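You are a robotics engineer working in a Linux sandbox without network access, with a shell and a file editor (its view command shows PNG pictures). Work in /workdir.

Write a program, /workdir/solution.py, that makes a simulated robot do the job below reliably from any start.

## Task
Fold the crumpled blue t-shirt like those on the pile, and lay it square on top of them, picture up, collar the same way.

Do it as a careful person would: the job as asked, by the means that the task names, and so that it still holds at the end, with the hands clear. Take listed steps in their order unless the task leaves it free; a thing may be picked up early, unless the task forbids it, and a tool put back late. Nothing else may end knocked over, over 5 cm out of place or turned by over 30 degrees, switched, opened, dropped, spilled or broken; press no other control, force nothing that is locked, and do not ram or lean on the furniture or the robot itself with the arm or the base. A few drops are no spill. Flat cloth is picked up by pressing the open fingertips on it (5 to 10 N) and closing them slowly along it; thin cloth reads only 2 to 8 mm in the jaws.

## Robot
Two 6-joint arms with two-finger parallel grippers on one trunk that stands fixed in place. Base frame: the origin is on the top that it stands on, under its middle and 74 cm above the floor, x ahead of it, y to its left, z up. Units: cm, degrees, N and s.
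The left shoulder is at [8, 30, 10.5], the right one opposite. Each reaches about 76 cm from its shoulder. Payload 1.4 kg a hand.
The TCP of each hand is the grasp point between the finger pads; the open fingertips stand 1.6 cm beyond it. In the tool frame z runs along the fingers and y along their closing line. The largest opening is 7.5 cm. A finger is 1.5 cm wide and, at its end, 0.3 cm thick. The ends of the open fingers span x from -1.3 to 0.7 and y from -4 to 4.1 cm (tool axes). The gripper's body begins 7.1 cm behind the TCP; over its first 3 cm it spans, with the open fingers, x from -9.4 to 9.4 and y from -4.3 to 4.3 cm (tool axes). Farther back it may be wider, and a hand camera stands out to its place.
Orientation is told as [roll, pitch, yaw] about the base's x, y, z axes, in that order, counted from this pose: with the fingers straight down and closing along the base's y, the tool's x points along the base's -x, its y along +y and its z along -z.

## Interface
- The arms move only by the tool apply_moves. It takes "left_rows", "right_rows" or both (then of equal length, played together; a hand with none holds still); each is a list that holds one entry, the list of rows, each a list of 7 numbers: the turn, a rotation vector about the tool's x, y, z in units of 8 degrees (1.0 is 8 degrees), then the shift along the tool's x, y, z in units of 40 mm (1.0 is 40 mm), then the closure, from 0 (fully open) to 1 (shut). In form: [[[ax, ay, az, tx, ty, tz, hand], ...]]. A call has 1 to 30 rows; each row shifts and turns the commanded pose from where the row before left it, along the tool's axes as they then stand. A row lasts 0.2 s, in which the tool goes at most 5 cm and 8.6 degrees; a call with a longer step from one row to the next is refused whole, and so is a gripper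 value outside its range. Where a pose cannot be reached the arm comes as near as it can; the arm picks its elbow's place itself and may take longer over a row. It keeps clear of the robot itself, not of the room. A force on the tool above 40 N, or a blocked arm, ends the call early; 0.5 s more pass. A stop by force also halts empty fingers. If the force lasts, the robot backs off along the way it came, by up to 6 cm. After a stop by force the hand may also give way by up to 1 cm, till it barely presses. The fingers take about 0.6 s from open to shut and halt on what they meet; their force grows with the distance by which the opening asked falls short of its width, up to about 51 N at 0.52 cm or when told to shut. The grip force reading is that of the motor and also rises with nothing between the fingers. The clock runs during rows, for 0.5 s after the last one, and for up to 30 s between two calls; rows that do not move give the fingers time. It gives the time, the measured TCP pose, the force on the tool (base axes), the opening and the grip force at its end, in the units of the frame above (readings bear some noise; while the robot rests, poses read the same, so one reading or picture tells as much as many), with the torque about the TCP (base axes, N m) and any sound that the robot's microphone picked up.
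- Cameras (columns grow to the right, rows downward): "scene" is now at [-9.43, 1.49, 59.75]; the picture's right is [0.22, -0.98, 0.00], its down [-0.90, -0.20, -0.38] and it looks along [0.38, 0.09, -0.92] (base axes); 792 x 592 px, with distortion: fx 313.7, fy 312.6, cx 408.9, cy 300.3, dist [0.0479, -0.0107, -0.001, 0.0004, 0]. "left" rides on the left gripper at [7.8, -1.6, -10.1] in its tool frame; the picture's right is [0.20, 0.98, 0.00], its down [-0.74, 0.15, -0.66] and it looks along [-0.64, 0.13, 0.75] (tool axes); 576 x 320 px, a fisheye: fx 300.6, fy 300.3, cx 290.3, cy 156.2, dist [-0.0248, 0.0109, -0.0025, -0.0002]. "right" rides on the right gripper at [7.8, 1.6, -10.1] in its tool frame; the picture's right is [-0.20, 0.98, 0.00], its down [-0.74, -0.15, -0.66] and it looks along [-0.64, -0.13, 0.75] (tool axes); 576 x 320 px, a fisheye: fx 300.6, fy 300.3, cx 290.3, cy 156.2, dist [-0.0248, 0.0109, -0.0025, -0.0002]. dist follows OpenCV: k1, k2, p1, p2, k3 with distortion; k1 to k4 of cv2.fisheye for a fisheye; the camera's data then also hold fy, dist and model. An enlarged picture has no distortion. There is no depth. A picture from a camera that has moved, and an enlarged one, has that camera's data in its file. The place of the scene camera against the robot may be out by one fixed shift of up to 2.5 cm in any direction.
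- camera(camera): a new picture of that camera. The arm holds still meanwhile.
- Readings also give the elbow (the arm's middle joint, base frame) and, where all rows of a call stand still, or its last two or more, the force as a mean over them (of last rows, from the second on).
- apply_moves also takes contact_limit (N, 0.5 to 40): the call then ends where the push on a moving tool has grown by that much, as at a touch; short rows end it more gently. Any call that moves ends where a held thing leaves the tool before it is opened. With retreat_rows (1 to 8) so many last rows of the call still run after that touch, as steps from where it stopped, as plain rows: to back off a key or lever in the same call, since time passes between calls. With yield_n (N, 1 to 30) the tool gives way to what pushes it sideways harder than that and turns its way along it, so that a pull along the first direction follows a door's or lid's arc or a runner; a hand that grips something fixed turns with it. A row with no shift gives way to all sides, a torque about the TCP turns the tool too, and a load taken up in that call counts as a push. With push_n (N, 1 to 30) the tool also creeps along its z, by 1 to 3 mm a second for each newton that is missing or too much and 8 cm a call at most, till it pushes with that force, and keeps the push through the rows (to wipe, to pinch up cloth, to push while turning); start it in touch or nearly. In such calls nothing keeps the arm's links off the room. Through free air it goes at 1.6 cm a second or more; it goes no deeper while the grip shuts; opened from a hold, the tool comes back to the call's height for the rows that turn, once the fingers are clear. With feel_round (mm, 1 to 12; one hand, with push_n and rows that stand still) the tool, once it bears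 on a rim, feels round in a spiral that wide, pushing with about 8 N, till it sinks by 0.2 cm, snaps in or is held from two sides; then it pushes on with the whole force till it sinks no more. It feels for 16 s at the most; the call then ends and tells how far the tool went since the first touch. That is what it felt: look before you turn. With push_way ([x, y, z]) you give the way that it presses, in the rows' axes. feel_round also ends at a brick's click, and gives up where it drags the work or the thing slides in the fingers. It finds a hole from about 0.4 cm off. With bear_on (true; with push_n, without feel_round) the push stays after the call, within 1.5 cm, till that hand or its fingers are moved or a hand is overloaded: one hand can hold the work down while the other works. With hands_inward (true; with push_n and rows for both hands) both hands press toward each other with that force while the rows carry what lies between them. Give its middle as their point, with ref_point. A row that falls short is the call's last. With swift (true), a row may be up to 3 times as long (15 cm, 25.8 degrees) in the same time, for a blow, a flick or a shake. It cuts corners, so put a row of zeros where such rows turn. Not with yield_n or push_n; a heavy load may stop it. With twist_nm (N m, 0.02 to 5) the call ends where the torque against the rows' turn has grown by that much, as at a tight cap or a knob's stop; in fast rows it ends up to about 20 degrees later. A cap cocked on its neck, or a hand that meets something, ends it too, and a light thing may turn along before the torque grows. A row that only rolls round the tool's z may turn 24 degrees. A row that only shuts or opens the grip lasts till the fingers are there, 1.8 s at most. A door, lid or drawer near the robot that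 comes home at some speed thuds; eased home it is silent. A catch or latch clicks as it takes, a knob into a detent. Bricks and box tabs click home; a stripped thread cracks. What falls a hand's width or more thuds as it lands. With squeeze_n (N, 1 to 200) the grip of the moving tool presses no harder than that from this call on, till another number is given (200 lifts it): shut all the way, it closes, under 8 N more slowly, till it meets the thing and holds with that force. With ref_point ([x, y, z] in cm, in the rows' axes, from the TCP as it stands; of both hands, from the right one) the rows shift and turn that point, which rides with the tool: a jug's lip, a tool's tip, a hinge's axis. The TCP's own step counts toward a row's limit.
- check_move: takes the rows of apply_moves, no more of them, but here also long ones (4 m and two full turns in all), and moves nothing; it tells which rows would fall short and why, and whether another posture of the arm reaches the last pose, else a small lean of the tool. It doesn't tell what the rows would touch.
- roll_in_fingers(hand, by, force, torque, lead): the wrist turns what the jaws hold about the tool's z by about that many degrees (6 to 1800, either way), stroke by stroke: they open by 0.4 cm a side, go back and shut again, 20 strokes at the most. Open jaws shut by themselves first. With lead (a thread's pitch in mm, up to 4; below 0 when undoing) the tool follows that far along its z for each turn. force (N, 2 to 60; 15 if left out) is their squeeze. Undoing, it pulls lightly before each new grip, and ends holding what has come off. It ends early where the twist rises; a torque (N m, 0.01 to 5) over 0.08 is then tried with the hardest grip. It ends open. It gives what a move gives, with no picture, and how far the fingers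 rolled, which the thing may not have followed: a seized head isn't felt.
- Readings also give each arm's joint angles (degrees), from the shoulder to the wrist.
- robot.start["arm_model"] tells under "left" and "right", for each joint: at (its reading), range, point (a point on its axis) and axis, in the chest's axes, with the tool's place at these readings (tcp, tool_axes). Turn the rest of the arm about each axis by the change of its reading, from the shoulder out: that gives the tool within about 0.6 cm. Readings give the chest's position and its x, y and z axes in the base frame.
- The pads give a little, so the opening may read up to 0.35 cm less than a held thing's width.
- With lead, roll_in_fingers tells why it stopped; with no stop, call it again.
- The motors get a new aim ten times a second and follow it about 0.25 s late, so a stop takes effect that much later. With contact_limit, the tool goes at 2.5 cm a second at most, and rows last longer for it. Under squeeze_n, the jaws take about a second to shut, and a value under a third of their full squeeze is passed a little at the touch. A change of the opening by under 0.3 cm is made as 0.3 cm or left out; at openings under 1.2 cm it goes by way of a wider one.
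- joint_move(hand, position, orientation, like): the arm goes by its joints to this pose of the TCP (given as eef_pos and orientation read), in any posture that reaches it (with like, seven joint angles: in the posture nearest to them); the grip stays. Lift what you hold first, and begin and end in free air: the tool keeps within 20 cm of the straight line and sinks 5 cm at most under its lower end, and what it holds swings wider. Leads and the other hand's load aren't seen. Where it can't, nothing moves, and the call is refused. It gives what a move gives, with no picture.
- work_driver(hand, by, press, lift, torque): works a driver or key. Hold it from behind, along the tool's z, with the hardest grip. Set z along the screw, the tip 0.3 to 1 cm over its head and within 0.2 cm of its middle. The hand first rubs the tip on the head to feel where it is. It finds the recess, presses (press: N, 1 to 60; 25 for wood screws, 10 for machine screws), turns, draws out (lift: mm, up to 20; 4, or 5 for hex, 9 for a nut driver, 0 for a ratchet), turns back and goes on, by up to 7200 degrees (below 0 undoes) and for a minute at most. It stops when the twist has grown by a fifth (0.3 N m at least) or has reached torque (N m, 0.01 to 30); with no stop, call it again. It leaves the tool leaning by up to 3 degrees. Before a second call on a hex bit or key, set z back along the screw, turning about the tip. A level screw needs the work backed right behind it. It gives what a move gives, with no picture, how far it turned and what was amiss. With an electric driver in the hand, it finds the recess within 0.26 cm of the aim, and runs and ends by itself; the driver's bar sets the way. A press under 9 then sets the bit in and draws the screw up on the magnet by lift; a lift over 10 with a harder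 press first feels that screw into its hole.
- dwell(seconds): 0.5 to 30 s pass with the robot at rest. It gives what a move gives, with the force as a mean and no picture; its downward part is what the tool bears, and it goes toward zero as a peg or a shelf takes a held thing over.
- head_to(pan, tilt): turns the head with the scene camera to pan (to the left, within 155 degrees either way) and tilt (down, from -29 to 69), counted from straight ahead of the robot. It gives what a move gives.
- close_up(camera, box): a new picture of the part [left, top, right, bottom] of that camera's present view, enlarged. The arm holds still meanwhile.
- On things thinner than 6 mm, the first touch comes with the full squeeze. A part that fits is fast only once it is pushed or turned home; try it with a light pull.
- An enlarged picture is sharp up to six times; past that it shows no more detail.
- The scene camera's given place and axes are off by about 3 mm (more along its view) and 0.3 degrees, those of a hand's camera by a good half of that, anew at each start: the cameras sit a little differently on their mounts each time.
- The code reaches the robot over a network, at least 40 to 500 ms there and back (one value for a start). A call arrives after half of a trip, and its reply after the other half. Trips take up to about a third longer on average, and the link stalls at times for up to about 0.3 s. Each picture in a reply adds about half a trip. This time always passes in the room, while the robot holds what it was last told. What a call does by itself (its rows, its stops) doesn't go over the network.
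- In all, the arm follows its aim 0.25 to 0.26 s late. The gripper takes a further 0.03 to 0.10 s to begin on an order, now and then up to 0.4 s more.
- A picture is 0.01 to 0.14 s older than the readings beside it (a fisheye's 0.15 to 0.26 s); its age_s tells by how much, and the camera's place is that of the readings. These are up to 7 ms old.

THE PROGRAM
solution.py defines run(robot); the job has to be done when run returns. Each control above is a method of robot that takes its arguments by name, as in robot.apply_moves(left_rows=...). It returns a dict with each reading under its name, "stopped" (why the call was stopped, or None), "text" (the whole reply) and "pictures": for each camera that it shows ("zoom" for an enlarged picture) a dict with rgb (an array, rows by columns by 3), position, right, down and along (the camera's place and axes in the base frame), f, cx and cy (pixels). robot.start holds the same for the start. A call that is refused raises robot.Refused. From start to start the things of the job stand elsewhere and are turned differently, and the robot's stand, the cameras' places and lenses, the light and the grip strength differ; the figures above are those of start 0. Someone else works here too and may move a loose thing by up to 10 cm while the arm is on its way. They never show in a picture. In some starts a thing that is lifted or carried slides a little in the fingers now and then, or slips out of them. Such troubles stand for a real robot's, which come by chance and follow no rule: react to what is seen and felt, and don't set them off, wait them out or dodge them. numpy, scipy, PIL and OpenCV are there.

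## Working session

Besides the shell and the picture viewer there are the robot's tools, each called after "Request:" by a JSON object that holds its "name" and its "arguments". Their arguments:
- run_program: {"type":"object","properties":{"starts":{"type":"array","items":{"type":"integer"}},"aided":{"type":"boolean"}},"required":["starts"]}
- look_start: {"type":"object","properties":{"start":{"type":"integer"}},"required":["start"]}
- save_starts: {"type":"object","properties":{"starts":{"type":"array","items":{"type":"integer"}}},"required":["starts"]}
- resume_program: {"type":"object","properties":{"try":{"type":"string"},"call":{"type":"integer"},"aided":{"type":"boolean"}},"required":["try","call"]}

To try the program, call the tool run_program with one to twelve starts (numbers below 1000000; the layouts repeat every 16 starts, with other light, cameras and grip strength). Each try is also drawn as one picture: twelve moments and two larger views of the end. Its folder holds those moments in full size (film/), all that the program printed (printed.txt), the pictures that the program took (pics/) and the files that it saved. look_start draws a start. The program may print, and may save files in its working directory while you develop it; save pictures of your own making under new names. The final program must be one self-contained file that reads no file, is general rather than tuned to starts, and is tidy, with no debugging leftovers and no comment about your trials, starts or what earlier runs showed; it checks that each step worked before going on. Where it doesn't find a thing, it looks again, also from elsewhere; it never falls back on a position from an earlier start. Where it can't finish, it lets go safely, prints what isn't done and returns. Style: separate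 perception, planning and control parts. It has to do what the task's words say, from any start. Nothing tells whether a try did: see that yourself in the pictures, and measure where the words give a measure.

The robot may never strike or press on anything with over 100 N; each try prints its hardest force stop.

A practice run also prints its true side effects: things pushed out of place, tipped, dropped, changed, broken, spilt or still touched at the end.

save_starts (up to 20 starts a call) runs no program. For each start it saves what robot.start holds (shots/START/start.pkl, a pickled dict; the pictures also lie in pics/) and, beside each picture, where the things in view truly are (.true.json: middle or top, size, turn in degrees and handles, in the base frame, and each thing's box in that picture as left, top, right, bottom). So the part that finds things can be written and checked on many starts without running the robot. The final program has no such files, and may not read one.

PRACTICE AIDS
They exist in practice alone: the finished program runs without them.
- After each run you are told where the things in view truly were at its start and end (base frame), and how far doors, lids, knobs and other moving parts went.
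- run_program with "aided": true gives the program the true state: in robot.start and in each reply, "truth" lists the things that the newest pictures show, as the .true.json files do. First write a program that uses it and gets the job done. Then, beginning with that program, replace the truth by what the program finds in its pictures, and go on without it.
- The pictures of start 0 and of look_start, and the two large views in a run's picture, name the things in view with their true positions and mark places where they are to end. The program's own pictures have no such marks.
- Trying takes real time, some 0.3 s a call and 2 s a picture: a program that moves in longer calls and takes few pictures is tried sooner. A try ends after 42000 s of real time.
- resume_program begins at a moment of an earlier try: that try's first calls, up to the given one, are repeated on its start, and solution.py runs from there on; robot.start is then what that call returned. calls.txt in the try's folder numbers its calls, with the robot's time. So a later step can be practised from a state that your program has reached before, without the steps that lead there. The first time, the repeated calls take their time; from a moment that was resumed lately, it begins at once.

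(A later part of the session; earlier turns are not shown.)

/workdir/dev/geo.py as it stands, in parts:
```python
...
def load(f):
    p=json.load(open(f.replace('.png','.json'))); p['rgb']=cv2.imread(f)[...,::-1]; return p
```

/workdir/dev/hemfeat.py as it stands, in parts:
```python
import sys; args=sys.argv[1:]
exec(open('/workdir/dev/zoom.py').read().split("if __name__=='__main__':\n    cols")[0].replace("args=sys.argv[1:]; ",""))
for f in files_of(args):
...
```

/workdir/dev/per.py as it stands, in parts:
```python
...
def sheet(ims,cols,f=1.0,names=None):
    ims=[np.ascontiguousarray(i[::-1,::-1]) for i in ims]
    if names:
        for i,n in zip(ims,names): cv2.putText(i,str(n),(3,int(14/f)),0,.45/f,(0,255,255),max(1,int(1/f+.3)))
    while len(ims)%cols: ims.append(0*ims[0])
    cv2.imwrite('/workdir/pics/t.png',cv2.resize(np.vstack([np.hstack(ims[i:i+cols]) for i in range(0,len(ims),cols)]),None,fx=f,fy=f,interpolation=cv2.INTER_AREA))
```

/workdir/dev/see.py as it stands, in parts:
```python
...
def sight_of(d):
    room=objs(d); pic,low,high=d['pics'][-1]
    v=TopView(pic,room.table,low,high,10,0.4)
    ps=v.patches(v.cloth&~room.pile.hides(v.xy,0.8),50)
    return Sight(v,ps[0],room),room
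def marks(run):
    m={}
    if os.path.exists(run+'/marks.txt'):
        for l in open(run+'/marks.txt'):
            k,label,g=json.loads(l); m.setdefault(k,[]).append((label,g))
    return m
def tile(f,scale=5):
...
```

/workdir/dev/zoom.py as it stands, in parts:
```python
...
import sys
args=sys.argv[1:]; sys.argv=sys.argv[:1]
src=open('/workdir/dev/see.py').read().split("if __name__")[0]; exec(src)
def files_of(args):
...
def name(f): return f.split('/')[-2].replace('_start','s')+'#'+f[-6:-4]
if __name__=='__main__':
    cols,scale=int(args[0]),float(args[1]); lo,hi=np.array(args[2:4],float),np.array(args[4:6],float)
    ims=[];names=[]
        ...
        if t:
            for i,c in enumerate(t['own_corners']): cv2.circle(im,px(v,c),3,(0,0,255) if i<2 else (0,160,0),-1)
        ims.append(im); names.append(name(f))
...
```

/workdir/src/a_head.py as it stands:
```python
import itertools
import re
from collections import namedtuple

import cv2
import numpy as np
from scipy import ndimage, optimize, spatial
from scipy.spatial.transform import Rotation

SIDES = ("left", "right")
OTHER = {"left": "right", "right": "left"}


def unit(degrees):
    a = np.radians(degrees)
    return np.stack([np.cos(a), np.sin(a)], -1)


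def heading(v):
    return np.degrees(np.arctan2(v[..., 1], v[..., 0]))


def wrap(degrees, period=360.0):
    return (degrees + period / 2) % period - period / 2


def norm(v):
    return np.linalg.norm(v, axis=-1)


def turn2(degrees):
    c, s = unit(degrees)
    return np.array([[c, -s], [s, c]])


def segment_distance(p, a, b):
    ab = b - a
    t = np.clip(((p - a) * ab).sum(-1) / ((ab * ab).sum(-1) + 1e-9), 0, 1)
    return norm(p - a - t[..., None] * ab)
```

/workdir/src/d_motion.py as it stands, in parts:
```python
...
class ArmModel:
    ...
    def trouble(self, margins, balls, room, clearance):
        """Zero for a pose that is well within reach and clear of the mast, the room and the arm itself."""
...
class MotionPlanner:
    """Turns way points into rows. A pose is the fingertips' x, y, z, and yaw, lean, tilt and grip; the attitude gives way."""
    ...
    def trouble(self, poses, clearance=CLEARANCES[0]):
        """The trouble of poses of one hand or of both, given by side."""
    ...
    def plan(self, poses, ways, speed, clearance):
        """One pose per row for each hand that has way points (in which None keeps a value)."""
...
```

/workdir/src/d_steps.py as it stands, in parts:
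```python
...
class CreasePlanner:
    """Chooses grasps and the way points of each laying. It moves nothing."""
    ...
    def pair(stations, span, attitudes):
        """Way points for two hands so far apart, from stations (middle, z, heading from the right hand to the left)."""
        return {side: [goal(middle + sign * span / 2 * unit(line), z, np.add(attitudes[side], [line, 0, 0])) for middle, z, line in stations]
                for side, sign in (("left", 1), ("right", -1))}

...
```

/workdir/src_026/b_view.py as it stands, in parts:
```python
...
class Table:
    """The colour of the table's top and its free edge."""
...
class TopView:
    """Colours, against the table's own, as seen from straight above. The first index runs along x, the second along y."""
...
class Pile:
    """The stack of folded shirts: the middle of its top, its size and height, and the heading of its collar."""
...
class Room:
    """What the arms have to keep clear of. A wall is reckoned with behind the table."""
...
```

```bash
cd /workdir && cat > dev/pl.py <<'EOF'
import sys,pickle,time
exec(''.join(open('/workdir/src/'+f).read() for f in ('a_head.py','b_view.py','c_shirt.py','d_motion.py','d_steps.py','e_control.py')))
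np.set_printoptions(precision=1,suppress=True,linewidth=200)
def setup(n,run=None):
    import glob
    d=pickle.load(open(run or sorted(glob.glob(f'/workdir/runs/*_start{n}/look01.pkl'))[0],'rb'))
    room=Room(); t=Table.__new__(Table); t.white,t.edge=d['white'],d['edge']; room.table=t
    p=Pile.__new__(Pile); p.__dict__.update(d['pile']); room.pile=p
    m=MotionPlanner(pickle.load(open(f'/workdir/shots/{n}/start.pkl','rb')),room); return m,CreasePlanner(m)
def show(m,poses,ways,every=4):
    p=m.plan(poses,ways,18,1.4); n=len(next(iter(p.values()))); full={k:p.get(k,np.tile(poses[k],(n,1))) for k in SIDES}; tr=m.trouble(full)
    for i in list(range(0,n-1,every))+[n-1]: print('  ',i,full['left'][i][:6],full['right'][i][:6],f'{tr[i]:.1f}')
    print('max trouble',tr.max().round(1)); return {k:full[k][-1] for k in SIDES}
EOF
cat > /tmp/t.py <<'EOF'
exec(open('/workdir/dev/pl.py').read())
m,c=setup(5)
att={"left": (-115, 0, 0), "right": (-65, 0, 0)}
poses={'left':np.array([32,18,16,-25,0,0,1.]),'right':np.array([32,-9,16,25,0,0,1.])}
end=np.array([32,-18.])
poses=show(m,poses,c.pair([(np.array([32,4]),47,90),(np.array([32,10]),47,130),(end+[0,42],47,180)],27,att))
poses=show(m,poses,c.pair([(end+[0,42],43,180),(end+[0,3],4.6,180),(end,1.8,180)],27,att))
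EOF
python3 /tmp/t.py; grep -v "^      H" runs/026_start3/log.txt | sed -n '16,26p' | cut -c1-200;  grep "^      H" runs/026_start3/log.txt | sed -n '15,24p' | cut -c1-200; grep -h -A0 "draw_out>pinch" runs/026*/log.txt | cut -c1-200 | head -40
```

```text
   0 [ 32.   18.   16.6 -25.    1.4   0. ] [32.  -9.  16.6 25.   2.2  0.6] 10.6
   4 [ 32.   17.9  24.7 -24.8  20.   -0. ] [32.  -9.1 24.7 24.3 28.8  7.4] 2.5
   8 [ 32.   17.7  32.2 -25.   37.4  -0.2] [32.  -9.3 32.2 23.6 45.2 12.1] 0.6
   12 [ 32.   17.6  39.2 -24.9  64.9  -0.6] [32.  -9.4 39.2 22.3 74.4 20.9] 0.0
   16 [ 32.   17.5  45.6 -24.8  93.8  -1.3] [ 32.   -9.5  45.6  21.2 103.4  30.1] 0.0
   20 [ 30.1  18.1  47.  -13.2  90.  -19.8] [ 33.9  -7.5  47.   32.4 121.9  13. ] 0.0
   24 [ 27.7  18.9  47.    0.4  74.1 -37.5] [ 36.3  -5.   47.   46.  128.7 -14. ] 0.0
   28 [ 25.2  19.7  47.   13.6  57.4 -51.5] [ 38.8  -2.3  47.   59.5 121.9 -42.5] 0.6
   32 [ 22.5  20.9  47.   33.8  37.4 -60.6] [ 41.5   3.6  47.   78.4 100.3 -71.1] 10.0
   36 [ 20.4  22.5  47.   57.4  17.7 -58.3] [  43.6   14.3   47.   107.5   78.1 -100.5] 67.8
   40 [ 19.   23.6  47.   70.9   8.1 -49.7] [  45.    21.4   47.   126.2   64.2 -128.7] 256.4
   43 [ 18.5  24.   47.   75.3   5.5 -46.7] [  45.5   24.    47.   124.8   52.5 -137.1] 326.4
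max trouble 326.4
   0 [ 18.5  24.   47.   75.4   5.4 -46.6] [  45.5   24.    47.   124.9   51.1 -135.2] 327.0
   4 [ 18.5  24.   46.8  76.4   4.7 -45.4] [  45.5   24.    46.8  126.5   34.4 -111.5] 342.4
   8 [ 18.5  23.8  42.8  67.3  10.  -43.2] [ 45.5  23.8  42.8 117.9  33.6 -85.6] 245.1
   12 [ 18.5  16.4  35.5  67.9 -13.8 -45.7] [ 45.5  16.4  35.5 117.3  25.4 -63.8] 4.2
   16 [ 18.5   7.   26.3  65.  -26.7 -36.2] [ 45.5   7.   26.3 115.   14.  -42.8] 0.0
   20 [ 18.5  -3.   16.5  63.5 -31.9 -32.4] [ 45.5  -3.   16.5 115.    7.4 -44.4] 0.3
   24 [ 18.5 -12.9   6.6  60.5 -34.9 -30.8] [ 45.5 -12.9   6.6 115.   -1.3 -45. ] 4.0
   27 [ 18.5 -18.    1.8  59.4 -34.6 -28. ] [ 45.5 -18.    1.8 115.1  -6.2 -41.7] 10.1
max trouble 350.3
== 3 hem {'right': (array([19.4, -7.4]), array([21.3,  0. ,  0. ])), 'left': (array([21.1, 18.7]), array([-28.7,   0. ,   0. ]))} t 51.2
[pinch>move] t=55.4 w=685 | l [21.2 18.8  4.2] e[0.2 0.1 0.4] a[-29   0   0] F0.8 w3.2 | r [19.7 -7.5  4.2] e[ 0.3 -0.1  0.4] a[21  0  0] F1.6 w3.24 
[spread>pinch] t=58.2 w=730 | l [20.9 18.   2. ] e[-0.  -0.6  1.1] a[-29   0   0] F12.4 w0.18 | r [19.3 -6.7  2.1] e[0.1 0.7 1.3] a[21  0  0] F9.0 w0.32 
[spread>move] t=67.2 w=861 | l [45.  23.9 47.6] e[-0.1 -0.1 -0.4] a[-123   13   76] F1.6 w0.18 | r [19.5 23.6 46.9] e[ 0.6 -0.4 -1.1] a[-77 -53  67] F-3.2 w0.29 
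[spread>move] t=68.2 w=871 | l [45.  23.9 47.6] e[-0.1 -0.1 -0.4] a[-123   13   76] F2.4 w0.18 | r [19.5 23.6 47. ] e[ 0.6 -0.4 -1. ] a[-77 -53  67] F-1.8 w0.29 
[spread>move] t=76.8 w=983 | l [ 44.8 -18.    3.9] e[-0.3 -0.   0.7] a[-96  48   1] F0.6 w0.18 | r [ 19.1 -17.8   3.4] e[0.2 0.2 0.2] a[-65   0   0] F0.6 w0.29 
[let_go>release] t=83.0 w=1044 | l [ 45.  -18.1   4. ] e[-0.1 -0.1  0.5] a[-96  48   1] F-0.6 w3.46 | r [ 18.9 -17.9   3.4] e[-0.   0.1 -0.1] a[-65   0   0] F-1.4 w3.46 
[park>move] t=87.8 w=1063 | l [25.1 29.1 21.6] e[ 0.1 -0.  -0.4] a[ 0 20  0] F-3.1 w4.03 | r [ 24.7 -29.1  21.6] e[-0.3  0.  -0.4] a[ 0 20  0] F-1.1 w4.07 
== 4 loose {'right': (array([43.3, 10.4]), array([-10.8,  40. ,   0. ]))} t 87.8
[pinch>move] t=92.8 w=1070 | l [25.1 29.1 21.6] e[ 0.1 -0.  -0.4] a[ 0 20  0] F-0.6 w4.03 | r [43.3 10.4  4.4] e[ 0.  -0.   0.6] a[-11  40   0] F0.6 w3.46 
[draw_out>pinch] t=95.6 w=1098 | l [25.1 29.1 21.7] e[ 0.1 -0.  -0.3] a[ 0 20  0] F-2.0 w4.03 | r [43.  10.8  2. ] e[0.7 0.2 1.9] a[-11  40   0] F4.2 w0.32 
      H[[20.5,-7.9,2.1],[22.8,19.7,1.0]] S[[14.1,24.7,2.0],[10.4,-10.8,2.3]] N[17.8,4.7,1.4] open 0.39 top 5.3
      H[[18.4,23.2,45.1],[45.6,20.4,46.9]] S[[42.6,25.6,14.7],[14.1,27.7,26.8]] N[19.7,30.1,16.1] open 0.17 top 48.3
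      H[[18.4,23.3,45.1],[45.6,20.4,46.9]] S[[42.7,26.0,14.8],[14.0,27.3,26.7]] N[19.8,30.7,16.2] open 0.18 top 48.3
      H[[18.5,-16.9,0.2],[43.4,-20.7,1.1]] S[[45.3,12.3,2.4],[15.9,5.1,3.4]] N[20.7,15.6,1.3] open 0.7 top 4.5
      H[[18.6,-16.9,0.3],[37.4,-13.4,-10.7]] S[[45.3,12.3,2.4],[15.9,5.1,3.4]] N[20.6,15.6,1.1] open 0.64 top 4.6
      H[[18.5,-16.9,0.3],[37.4,-13.4,-10.7]] S[[45.3,12.3,2.4],[15.9,5.1,3.4]] N[20.6,15.6,1.1] open 0.65 top 4.8
      H[[18.5,-16.9,0.3],[37.4,-13.4,-10.7]] S[[45.3,12.4,2.3],[15.9,5.1,3.4]] N[20.6,15.6,1.1] open 0.65 top 4.7
      H[[18.5,-16.9,0.2],[38.1,-12.5,-10.7]] S[[44.8,11.5,0.6],[15.9,5.1,3.4]] N[20.7,15.6,1.0] open 0.64 top 4.8
      H[[25.1,22.9,5.8],[18.7,23.7,21.3]] S[[22.5,20.9,53.1],[21.4,13.6,7.3]] N[18.5,25.4,30.3] open 0.1 top 54.3
      H[[27.0,21.9,0.5],[16.8,9.5,3.0]] S[[21.8,-18.1,2.2],[20.2,11.8,0.1]] N[13.7,-2.1,0.2] open 0.38 top 5.0
[draw_out>pinch] t=13.4 w=67 | l [25.4 29.  22.1] e[ 0.4 -0.1  0.1] a[ 0 20  0] F0.2 w4.0 | r [ 18.9 -12.5   1.9] e[0.4 0.3 1.1] a[101   0   0] F10.1 w0.26 
--
[draw_out>pinch] t=32.6 w=401 | l [14.  19.3  2. ] e[-0.5  0.1  1.2] a[-49 -27   0] F8.5 w0.42 | r [ 21.2 -20.    3.5] e[ 0.2 -0.   0. ] a[72 27  0] F1.2 w0.26 
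--
[draw_out>pinch] t=125.1 w=1445 | l [25.  29.  21.9] e[-0.  -0.1 -0.1] a[ 0 20  0] F-1.7 w4.1 | r [23.5 10.1  2. ] e[ 0.3 -0.2  1.4] a[47  1  0] F7.6 w0.45 
--
[draw_out>pinch] t=143.9 w=1570 | l [19.  16.1  1.9] e[0.1 0.1 1.1] a[-76   0   0] F12.5 w0.45 | r [ 21.2 -20.    3.7] e[0.2 0.  0.2] a[72 27  0] F0.6 w0.42 
--
[draw_out>pinch] t=11.7 w=56 | l [25.3 29.2 22.1] e[0.3 0.1 0.1] a[ 0 20  0] F1.2 w4.0 | r [ 27.9 -11.1   1.8] e[0.  0.  1.1] a[113   0   0] F8.1 w0.24 
--
[draw_out>pinch] t=30.8 w=381 | l [15.5 17.4  2.1] e[-0.4  0.1  1.3] a[-54 -20   0] F11.0 w0.24 | r [ 22.9 -19.7   3.8] e[-0.1  0.3  0.3] a[62 29  0] F2.0 w0.24 
--
[draw_out>pinch] t=105.7 w=1190 | l [25.  29.1 21.8] e[ 0.  -0.  -0.2] a[ 0 20  0] F0.4 w3.84 | r [ 23.5 -15.3   1.8] e[0.  0.1 0.9] a[87  0  0] F9.9 w0.32 
--
[draw_out>pinch] t=123.8 w=1377 | l [30.9 18.3  1.9] e[ 0.6 -0.2  1.2] a[-88   0   0] F10.4 w0.32 | r [ 22.9 -19.7   3.6] e[-0.1  0.3  0.1] a[62 29  0] F0.4 w0.32 
--
[draw_out>pinch] t=11.8 w=61 | l [25.4 29.1 22. ] e[ 0.4  0.  -0. ] a[ 0 20  0] F0.4 w4.0 | r [29.8  0.   2.2] e[0.3 0.2 1.5] a[108   0   0] F5.9 w0.26 
--
[draw_out>pinch] t=29.6 w=358 | l [20.3 20.2  2. ] e[-0.  -0.2  1.1] a[-74   0   0] F13.1 w0.48 | r [ 22.2 -19.9   3.7] e[0.2 0.1 0.2] a[67 27  0] F1.7 w0.22 
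--
[draw_out>pinch] t=12.5 w=81 | l [25.5 29.1 22. ] e[ 0.5 -0.   0. ] a[ 0 20  0] F0.2 w4.0 | r [31.   1.2  2.2] e[0.5 0.3 1.6] a[105   0   0] F7.5 w0.78 
--
[draw_out>pinch] t=30.9 w=435 | l [25.9 11.5  1.9] e[-0.1 -0.1  1.1] a[-92   0   0] F7.3 w0.35 | r [ 23.  -19.9   3.7] e[0.  0.1 0.2] a[63 29  0] F1.0 w0.39 
--
[draw_out>pinch] t=11.7 w=64 | l [25.3 29.  21.9] e[ 0.3 -0.1 -0.1] a[ 0 20  0] F1.1 w3.99 | r [ 16.8 -14.5   1.8] e[0.2 0.1 1. ] a[108   0   0] F8.5 w0.23 
--
[draw_out>pinch] t=29.5 w=361 | l [17.1 19.4  2. ] e[-0.4  0.   1.1] a[-64 -20   0] F8.7 w0.36 | r [ 21.1 -19.9   3.8] e[0.1 0.1 0.3] a[72 28  0] F1.1 w0.23 
--
[draw_out>pinch] t=15.0 w=68 | l [25.2 29.1 22.1] e[ 0.2 -0.   0.1] a[ 0 20  0] F0.8 w4.0 | r [20.2 -8.1  1.9] e[-0.1 -0.1  1.1] a[118   0   0] F9.3 w0.25 
--
[draw_out>pinch] t=33.6 w=370 | l [11.3 16.9  1.8] e[ 0.1 -0.2  0.9] a[-38   0   0] F12.3 w0.22 | r [ 21.9 -19.9   3.7] e[-0.1  0.1  0.2] a[67 27  0] F0.4 w0.22 
--
[draw_out>pinch] t=95.6 w=1098 | l [25.1 29.1 21.7] e[ 0.1 -0.  -0.3] a[ 0 20  0] F-2.0 w4.03 | r [43.  10.8  2. ] e[0.7 0.2 1.9] a[-11  40   0] F4.2 w0.32 
--
[draw_out>pinch] t=115.7 w=1309 | l [28.3 19.5  1.8] e[ 0.3 -0.2  0.9] a[-93   0   0] F7.3 w0.43 | r [ 22.1 -19.9   3.6] e[0.1 0.1 0.1] a[67 28  0] F1.0 w0.32 
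--
[draw_out>pinch] t=11.8 w=65 | l [25.2 29.1 22.1] e[0.2 0.  0.1] a[ 0 20  0] F0.2 w4.0 | r [ 18.1 -10.6   1.9] e[-0.   0.2  1.1] a[110   0   0] F9.4 w0.28 
--
[draw_out>pinch] t=30.2 w=374 | l [15.8 20.2  2.3] e[0.2 0.4 1.4] a[-93 -20   0] F12.7 w0.18 | r [ 22.2 -19.9   3.6] e[0.2 0.1 0.1] a[67 27  0] F-0.1 w0.26 
--
```

```bash
cd /workdir && cat > dev/heap.py <<'EOF'
import sys; args=sys.argv[1:]
exec(open('/workdir/dev/zoom.py').read().split("if __name__=='__main__':\n    cols")[0].replace("args=sys.argv[1:]; ",""))
ims=[];names=[]
for f in files_of(args[1:]):
    d=pickle.load(open(f,'rb')); s,room=sight_of(d); R=float(args[0])
    v=TopView(d['pics'][-1][0],room.table,s.centre-R,s.centre+R,195/R,0.4); im=img(v,330)[:390,:390].copy()
    for p,st in zip(s.outline.points,s.outline.stitch):
        if st>0.03: cv2.circle(im,px(v,p),1,(0,255,255) if st>0.05 else (0,160,255),-1)
    for label,g in marks(os.path.dirname(f)).get(int(f[-6:-4]),[]):
        for side,(x,y,yaw,*_) in g.items():
            c=np.array([x,y]); u=unit(yaw+90)*1.75; cv2.line(im,px(v,c-u),px(v,c+u),(255,0,255),2)
    for i,c in enumerate(d['truth']['own_corners']): cv2.circle(im,px(v,c),3,(0,0,255) if i<2 else (0,160,0),-1)
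    ims.append(im); names.append(name(f))
sheet(ims,4,1.0,names)
EOF
python3 dev/heap.py 15 '026*:1'
```

```text
Traceback (most recent call last):
  File "/workdir/dev/heap.py", line 14, in <module>
    sheet(ims,4,1.0,names)
    ~~~~~^^^^^^^^^^^^^^^^^
  File "<string>", line 15, in sheet
ValueError: all the input array dimensions except for the concatenation axis must match exactly, but along dimension 0, the array at index 0 has size 390 and the array at index 3 has size 389
```

View /workdir/pics/t.png

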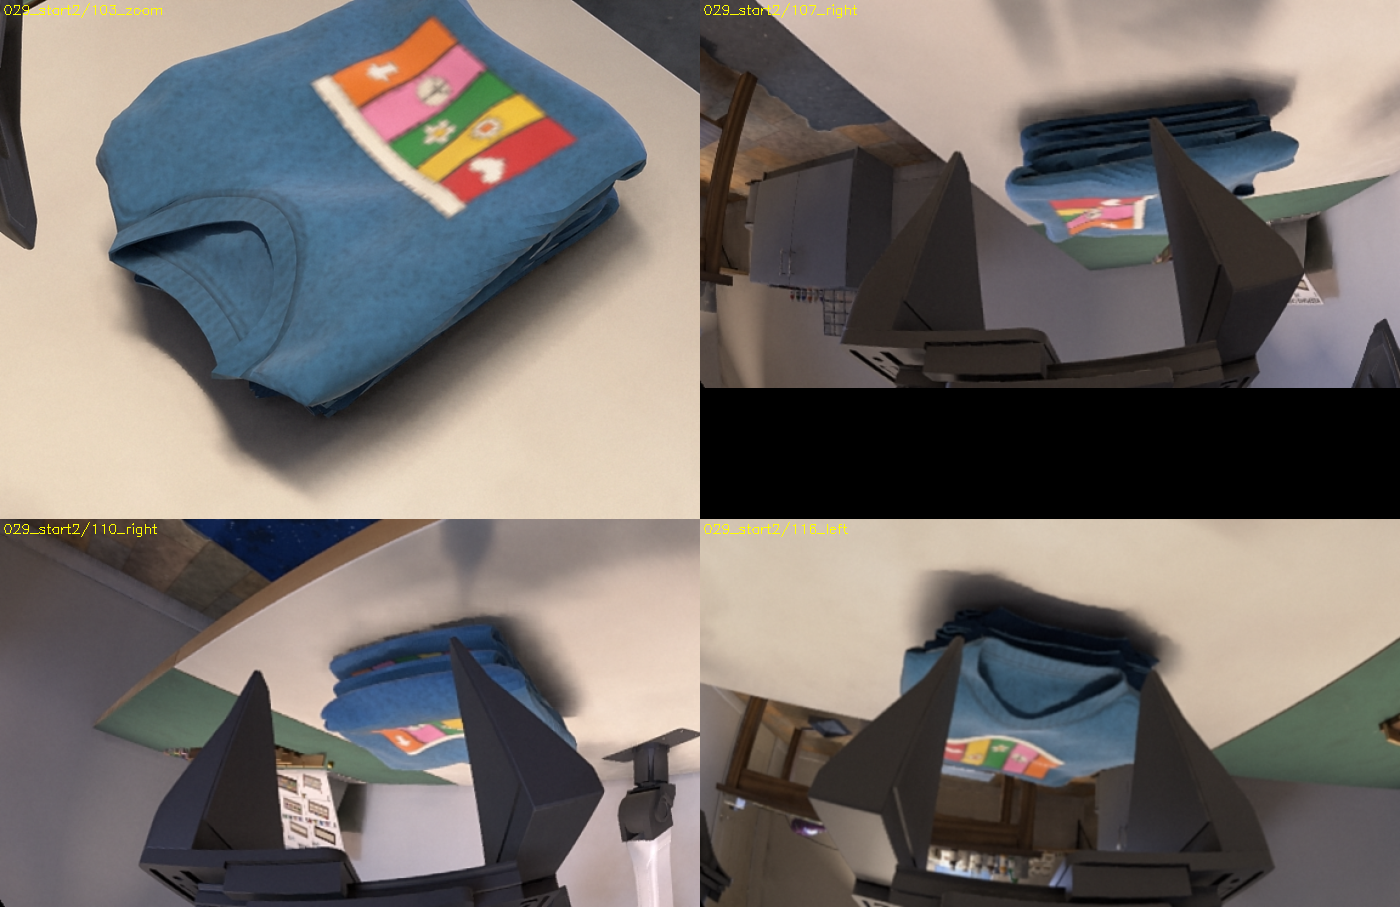

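```bash
cd /workdir && sed -i 's/\[:390,:390\]/[:388,:388]/' dev/heap.py && python3 dev/heap.py 15 '026*:1'
```

```text
(no output)
```

View /workdir/pics/t.png

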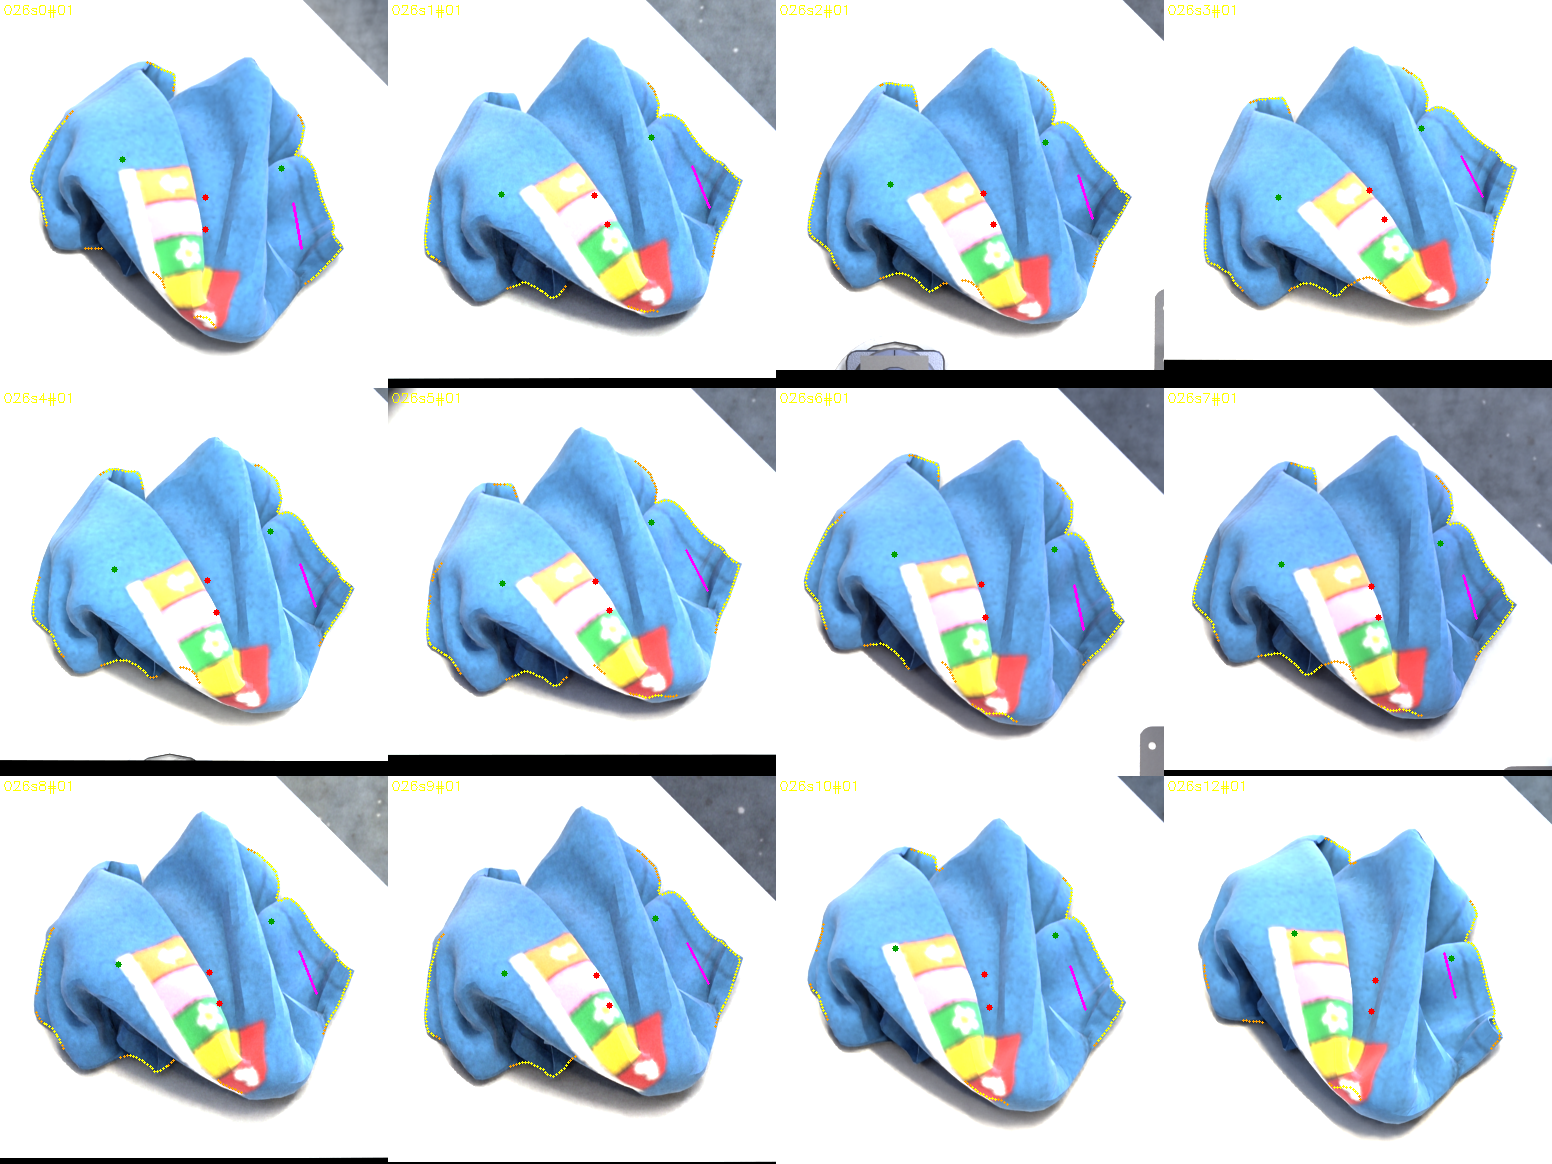

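```bash
cd /workdir && for s in 4 12; do grep -v "^      H" runs/026_start$s/log.txt | grep -B3 "holds nothing" | cut -c1-200; done; grep -h -E "(spread|fold_sides|advance)>pinch" runs/026*/log.txt | sed -E 's/w=[0-9]+ //; s/e\[[^]]*\]//g' | cut -c1-150
```

```text
== 4 hem {'right': (array([42.8,  9.4]), array([113.4,  40. ,   0. ])), 'left': (array([15.3, 10.1]), array([ 63.4, -20. ,   0. ]))} t 80.4
[pinch>move] t=85.7 w=1056 | l [15.5 10.3  4.1] e[0.2 0.1 0.3] a[ 63 -20   0] F0.8 w3.16 | r [43.1  9.2  4.6] e[ 0.2 -0.2  0.8] a[113  40   0] F-0.3 w3.18 
[spread>pinch] t=88.3 w=1082 | l [15.5  9.8  1.8] e[ 0.  -0.8  1. ] a[ 63 -20   0] F6.6 w0.0 | r [43.1  9.   2. ] e[0.  0.5 2. ] a[113  40   0] F4.6 w0.24 
SETBACK the left hand holds nothing
--
== 5 hem {'right': (array([42.4,  9.6]), array([114.9,  40. ,   0. ])), 'left': (array([15.6,  9.7]), array([ 64.9, -20. ,   0. ]))} t 94.9
[pinch>move] t=100.2 w=1124 | l [15.8  9.6  4.2] e[ 0.2 -0.1  0.4] a[ 65 -20   0] F1.1 w3.18 | r [42.5  9.4  4.8] e[ 0.2 -0.2  1. ] a[115  40   0] F-0.1 w3.16 
[spread>pinch] t=102.8 w=1148 | l [15.7  9.4  1.8] e[-0.  -0.8  1. ] a[ 65 -20   0] F6.7 w0.0 | r [42.6  9.3  2.1] e[-0.1  0.5  2. ] a[115  40   0] F5.0 w0.34 
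SETBACK the left hand holds nothing
== 4 hem {'right': (array([42.3, -4.6]), array([87.3,  0. ,  0. ])), 'left': (array([22.8,  5.6]), array([37.3,  0. ,  0. ]))} t 84.7
[pinch>move] t=89.4 w=1246 | l [22.9  5.5  4.4] e[ 0.1 -0.1  0.6] a[38  1  0] F1.0 w3.23 | r [42.4 -4.4  4.6] e[0.1 0.2 0.8] a[87  1  0] F1.6 w3.18 
[spread>pinch] t=92.0 w=1269 | l [22.7  5.6  1.7] e[-0.  -0.1  1. ] a[38  1  0] F5.7 w0.13 | r [42.2 -4.6  1.9] e[-0.   0.1  1.3] a[87  1  0] F5.9 w0.0 
SETBACK the right hand holds nothing
--
== 5 hem {'right': (array([42.5, -4.6]), array([88.4,  0. ,  0. ])), 'left': (array([23. ,  5.2]), array([38.4,  0. ,  0. ]))} t 97.6
[pinch>move] t=102.5 w=1304 | l [23.1  5.2  4.4] e[0.1 0.  0.6] a[39  2  0] F1.6 w3.22 | r [42.7 -4.6  4.4] e[0.2 0.1 0.6] a[88  2  0] F0.3 w3.19 
[spread>pinch] t=105.1 w=1322 | l [22.7  5.1  1.7] e[-0.1 -0.   1. ] a[39  2  0] F8.0 w0.06 | r [42.4 -4.8  1.9] e[ 0.  -0.   1.3] a[88  2  0] F6.3 w0.0 
SETBACK the right hand holds nothing
--
== 6 hem {'right': (array([42.7, -4.2]), array([90.3,  0. ,  0. ])), 'left': (array([23.3,  4.7]), array([40.3,  0. ,  0. ]))} t 110.7
[pinch>move] t=115.6 w=1361 | l [23.4  4.6  4.4] e[ 0.1 -0.1  0.6] a[42  4  0] F1.1 w3.35 | r [43.  -4.   4.7] e[0.3 0.3 0.9] a[89  5  0] F0.8 w3.19 
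[spread>pinch] t=118.2 w=1381 | l [23.1  4.6  1.7] e[-0.  -0.1  1. ] a[42  4  0] F5.5 w0.0 | r [42.4 -4.4  1.8] e[-0.1  0.2  1.3] a[89  5  0] F4.5 w0.22 
SETBACK the left hand holds nothing
--
[spread>pinch] t=131.3 w=1427 | l [23.8  4.4  1.7] e[-0.1 -0.3  1. ] a[45  2  0] F3.8 w0.2 | r [43.  -4.2  1.8] e[-0.   0.3  1.3] a[90  8  0] F3.8 w0.2 
[spread>move] t=140.3 w=1486 | l [39.5 19.6 47.8] e[ 0.  -0.  -0.2] a[-94  23  65] F-3.0 w0.0 | r [24.8 10.9 47.1] e[ 0.3 -0.4 -0.9] a[-44 -20  65] F-0.9 w0.2 
[spread>move] t=142.6 w=1496 | l [42.3 24.  48.1] e[-0.1 -0.   0.1] a[-125   10   66] F-2.5 w0.0 | r [21.7 23.7 47.3] e[ 0.2 -0.3 -0.7] a[-70 -39  76] F-2.4 w0.2 
SETBACK the left hand holds nothing
[spread>pinch] t=60.8 | l [24.9 11.2  1.9]  a[-47   0   0] F9.9 w0.19 | r [ 14.2 -15.    1.8]  a[3 0 0] F10.0 w0.51 
[spread>pinch] t=92.7 | l [15.3  7.3  2.1]  a[-23   0   0] F10.9 w0.26 | r [ 16.5 -20.7   2.1]  a[ 27 -20   0] F10.7 w0.42 
[spread>pinch] t=52.2 | l [21.3 18.1  1.9]  a[-25   0   0] F10.8 w0.28 | r [21.5 -7.7  2. ]  a[25  0  0] F9.1 w0.2 
[fold_sides>pinch] t=82.9 | l [23.3 17.6  1.9]  a[-89   0   0] F10.6 w0.32 | r [ 23.4 -19.1   1.8]  a[91  0  0] F9.9 w0.2 
[spread>pinch] t=54.8 | l [22.  19.1  1.9]  a[-24   0   0] F10.7 w0.44 | r [22.2 -6.2  1.9]  a[26  0  0] F8.9 w0.22 
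[fold_sides>pinch] t=91.2 | l [28.4 17.1  1.7]  a[-98   0   0] F7.0 w0.3 | r [ 23.8 -20.1   1.9]  a[82  0  0] F9.9 w0.3 
[spread>pinch] t=56.7 | l [15.8 14.7  2.3]  a[-23   0   0] F14.5 w0.78 | r [ 16.5 -12.1   2.6]  a[27  0  0] F16.5 w0.35 
[spread>pinch] t=92.0 | l [22.7  5.6  1.7]  a[38  1  0] F5.7 w0.13 | r [42.2 -4.6  1.9]  a[87  1  0] F5.9 w0.0 
[spread>pinch] t=105.1 | l [22.7  5.1  1.7]  a[39  2  0] F8.0 w0.06 | r [42.4 -4.8  1.9]  a[88  2  0] F6.3 w0.0 
[spread>pinch] t=118.2 | l [23.1  4.6  1.7]  a[42  4  0] F5.5 w0.0 | r [42.4 -4.4  1.8]  a[89  5  0] F4.5 w0.22 
[spread>pinch] t=131.3 | l [23.8  4.4  1.7]  a[45  2  0] F3.8 w0.2 | r [43.  -4.2  1.8]  a[90  8  0] F3.8 w0.2 
[spread>pinch] t=49.8 | l [22.9 15.9  1.8]  a[-20   0   0] F8.9 w0.46 | r [24.9 -6.1  1.8]  a[30  0  0] F7.7 w0.49 
[fold_sides>pinch] t=83.7 | l [24.2 17.6  1.7]  a[-95   0   0] F7.6 w0.43 | r [ 21.1 -20.2   1.8]  a[85  0  0] F11.5 w0.66 
[spread>pinch] t=58.2 | l [20.9 18.   2. ]  a[-29   0   0] F12.4 w0.18 | r [19.3 -6.7  2.1]  a[21  0  0] F9.0 w0.32 
[spread>pinch] t=52.3 | l [24.9 14.5  1.9]  a[-45   0   0] F8.9 w0.18 | r [ 15.1 -11.3   2.3]  a[5 0 0] F14.4 w0.44 
[spread>pinch] t=88.3 | l [15.5  9.8  1.8]  a[ 63 -20   0] F6.6 w0.0 | r [43.1  9.   2. ]  a[113  40   0] F4.6 w0.24 
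[spread>pinch] t=102.8 | l [15.7  9.4  1.8]  a[ 65 -20   0] F6.7 w0.0 | r [42.6  9.3  2.1]  a[115  40   0] F5.0 w0.34 
[spread>pinch] t=56.8 | l [21.3 19.   1.9]  a[-20   0   0] F11.3 w0.33 | r [23.3 -5.2  1.9]  a[30  0  0] F7.0 w0.3 
[fold_sides>pinch] t=87.0 | l [23.8 19.   1.8]  a[-90   0   0] F7.7 w0.45 | r [ 24.2 -18.3   1.9]  a[90  0  0] F9.2 w0.45 
[spread>pinch] t=63.1 | l [23.9 17.3  1.9]  a[-27   0   0] F9.9 w0.48 | r [22.6 -7.5  2. ]  a[23  0  0] F8.3 w0.18 
[fold_sides>pinch] t=98.3 | l [24.8 17.1  2. ]  a[-90   0   0] F11.2 w0.37 | r [ 24.4 -18.9   1.8]  a[90  0  0] F9.5 w0.59 
[spread>pinch] t=53.1 | l [23.9 16.6  1.8]  a[-27   0   0] F8.0 w0.43 | r [23.1 -8.2  2. ]  a[23  0  0] F8.7 w0.22 
[fold_sides>pinch] t=83.8 | l [22.  16.6  1.8]  a[-88   0   0] F8.5 w0.35 | r [ 22.7 -18.6   1.7]  a[92  0  0] F7.5 w0.3 
[spread>pinch] t=65.2 | l [26.2 13.4  1.9]  a[-41   0   0] F9.3 w0.22 | r [ 18.6 -12.4   2. ]  a[9 0 0] F9.9 w0.62 
[advance>pinch] t=54.7 | l [28.5 13.2  2. ]  a[47  0  0] F8.9 w0.27 | r [ 15.2 -15.9   1.9]  a[ 79 -20   0] F6.8 w0.21 
[spread>pinch] t=80.4 | l [23.5 14.9  1.8]  a[-30   0   0] F7.4 w0.5 | r [21.3 -9.4  1.9]  a[20  0  0] F8.8 w0.21 
[fold_sides>pinch] t=111.1 | l [25.2 18.5  1.7]  a[-91   0   0] F6.5 w0.32 | r [ 24.1 -19.9   1.7]  a[89  0  0] F8.1 w0.29 
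```

```bash
cd /workdir && cat > /tmp/t.py <<'EOF'
import sys; args=sys.argv[1:]
exec(open('/workdir/dev/zoom.py').read().split("if __name__=='__main__':\n    cols")[0].replace("args=sys.argv[1:]; ",""))
log=print
for f in files_of(args):
    d=pickle.load(open(f,'rb')); s,room=sight_of(d); p=s.print
    print(name(f),p.whole,len(p.stripes),getattr(p,'area',0),getattr(p,'size',0),p.up,'area',s.area)
EOF
python3 /tmp/t.py 026_start{1,2,5,6,7,10}:4,5 026_start9:5,6 026_start3:4
```

```text
026s1#04 True 5 103.69 [12.4   8.33] 89.89300708665536 area 1120.25
026s1#05 False 4 100.82 [11.8   8.55] 85.4815069768921 area 761.72
026s2#04 True 5 105.41 [12.58  8.37] 84.44322789504658 area 1062.12
026s2#05 True 5 102.07 [12.07  8.44] 92.90404538323737 area 787.59
026s5#04 True 5 103.19 [12.33  8.35] 89.50052491726233 area 1117.37
026s5#05 True 5 104.28 [12.24  8.51] 86.16746346170842 area 766.77
026s6#04 True 5 104.29 [12.4   8.34] 89.94848196956978 area 1096.55
026s6#05 True 5 120.73 [13.77  8.76] 82.87846643994956 area 774.68
026s7#04 True 5 102.32 [12.32  8.28] 90.57056892343189 area 1095.4
026s7#05 True 5 116.4 [13.43  8.69] 85.72718070141119 area 731.95
026s10#04 True 5 103.69 [12.46  8.31] 81.02622563336386 area 1080.9
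026s10#05 True 5 106.02 [12.35  8.57] 89.3061974820925 area 716.63
026s9#05 True 5 104.16 [12.48  8.33] 88.40161210406964 area 1171.92
026s9#06 True 5 105.34 [12.19  8.66] 90.09325539629837 area 710.48
026s3#04 False 4 76.39 [10.28  8.25] 114.41680610808669 area 922.28
```

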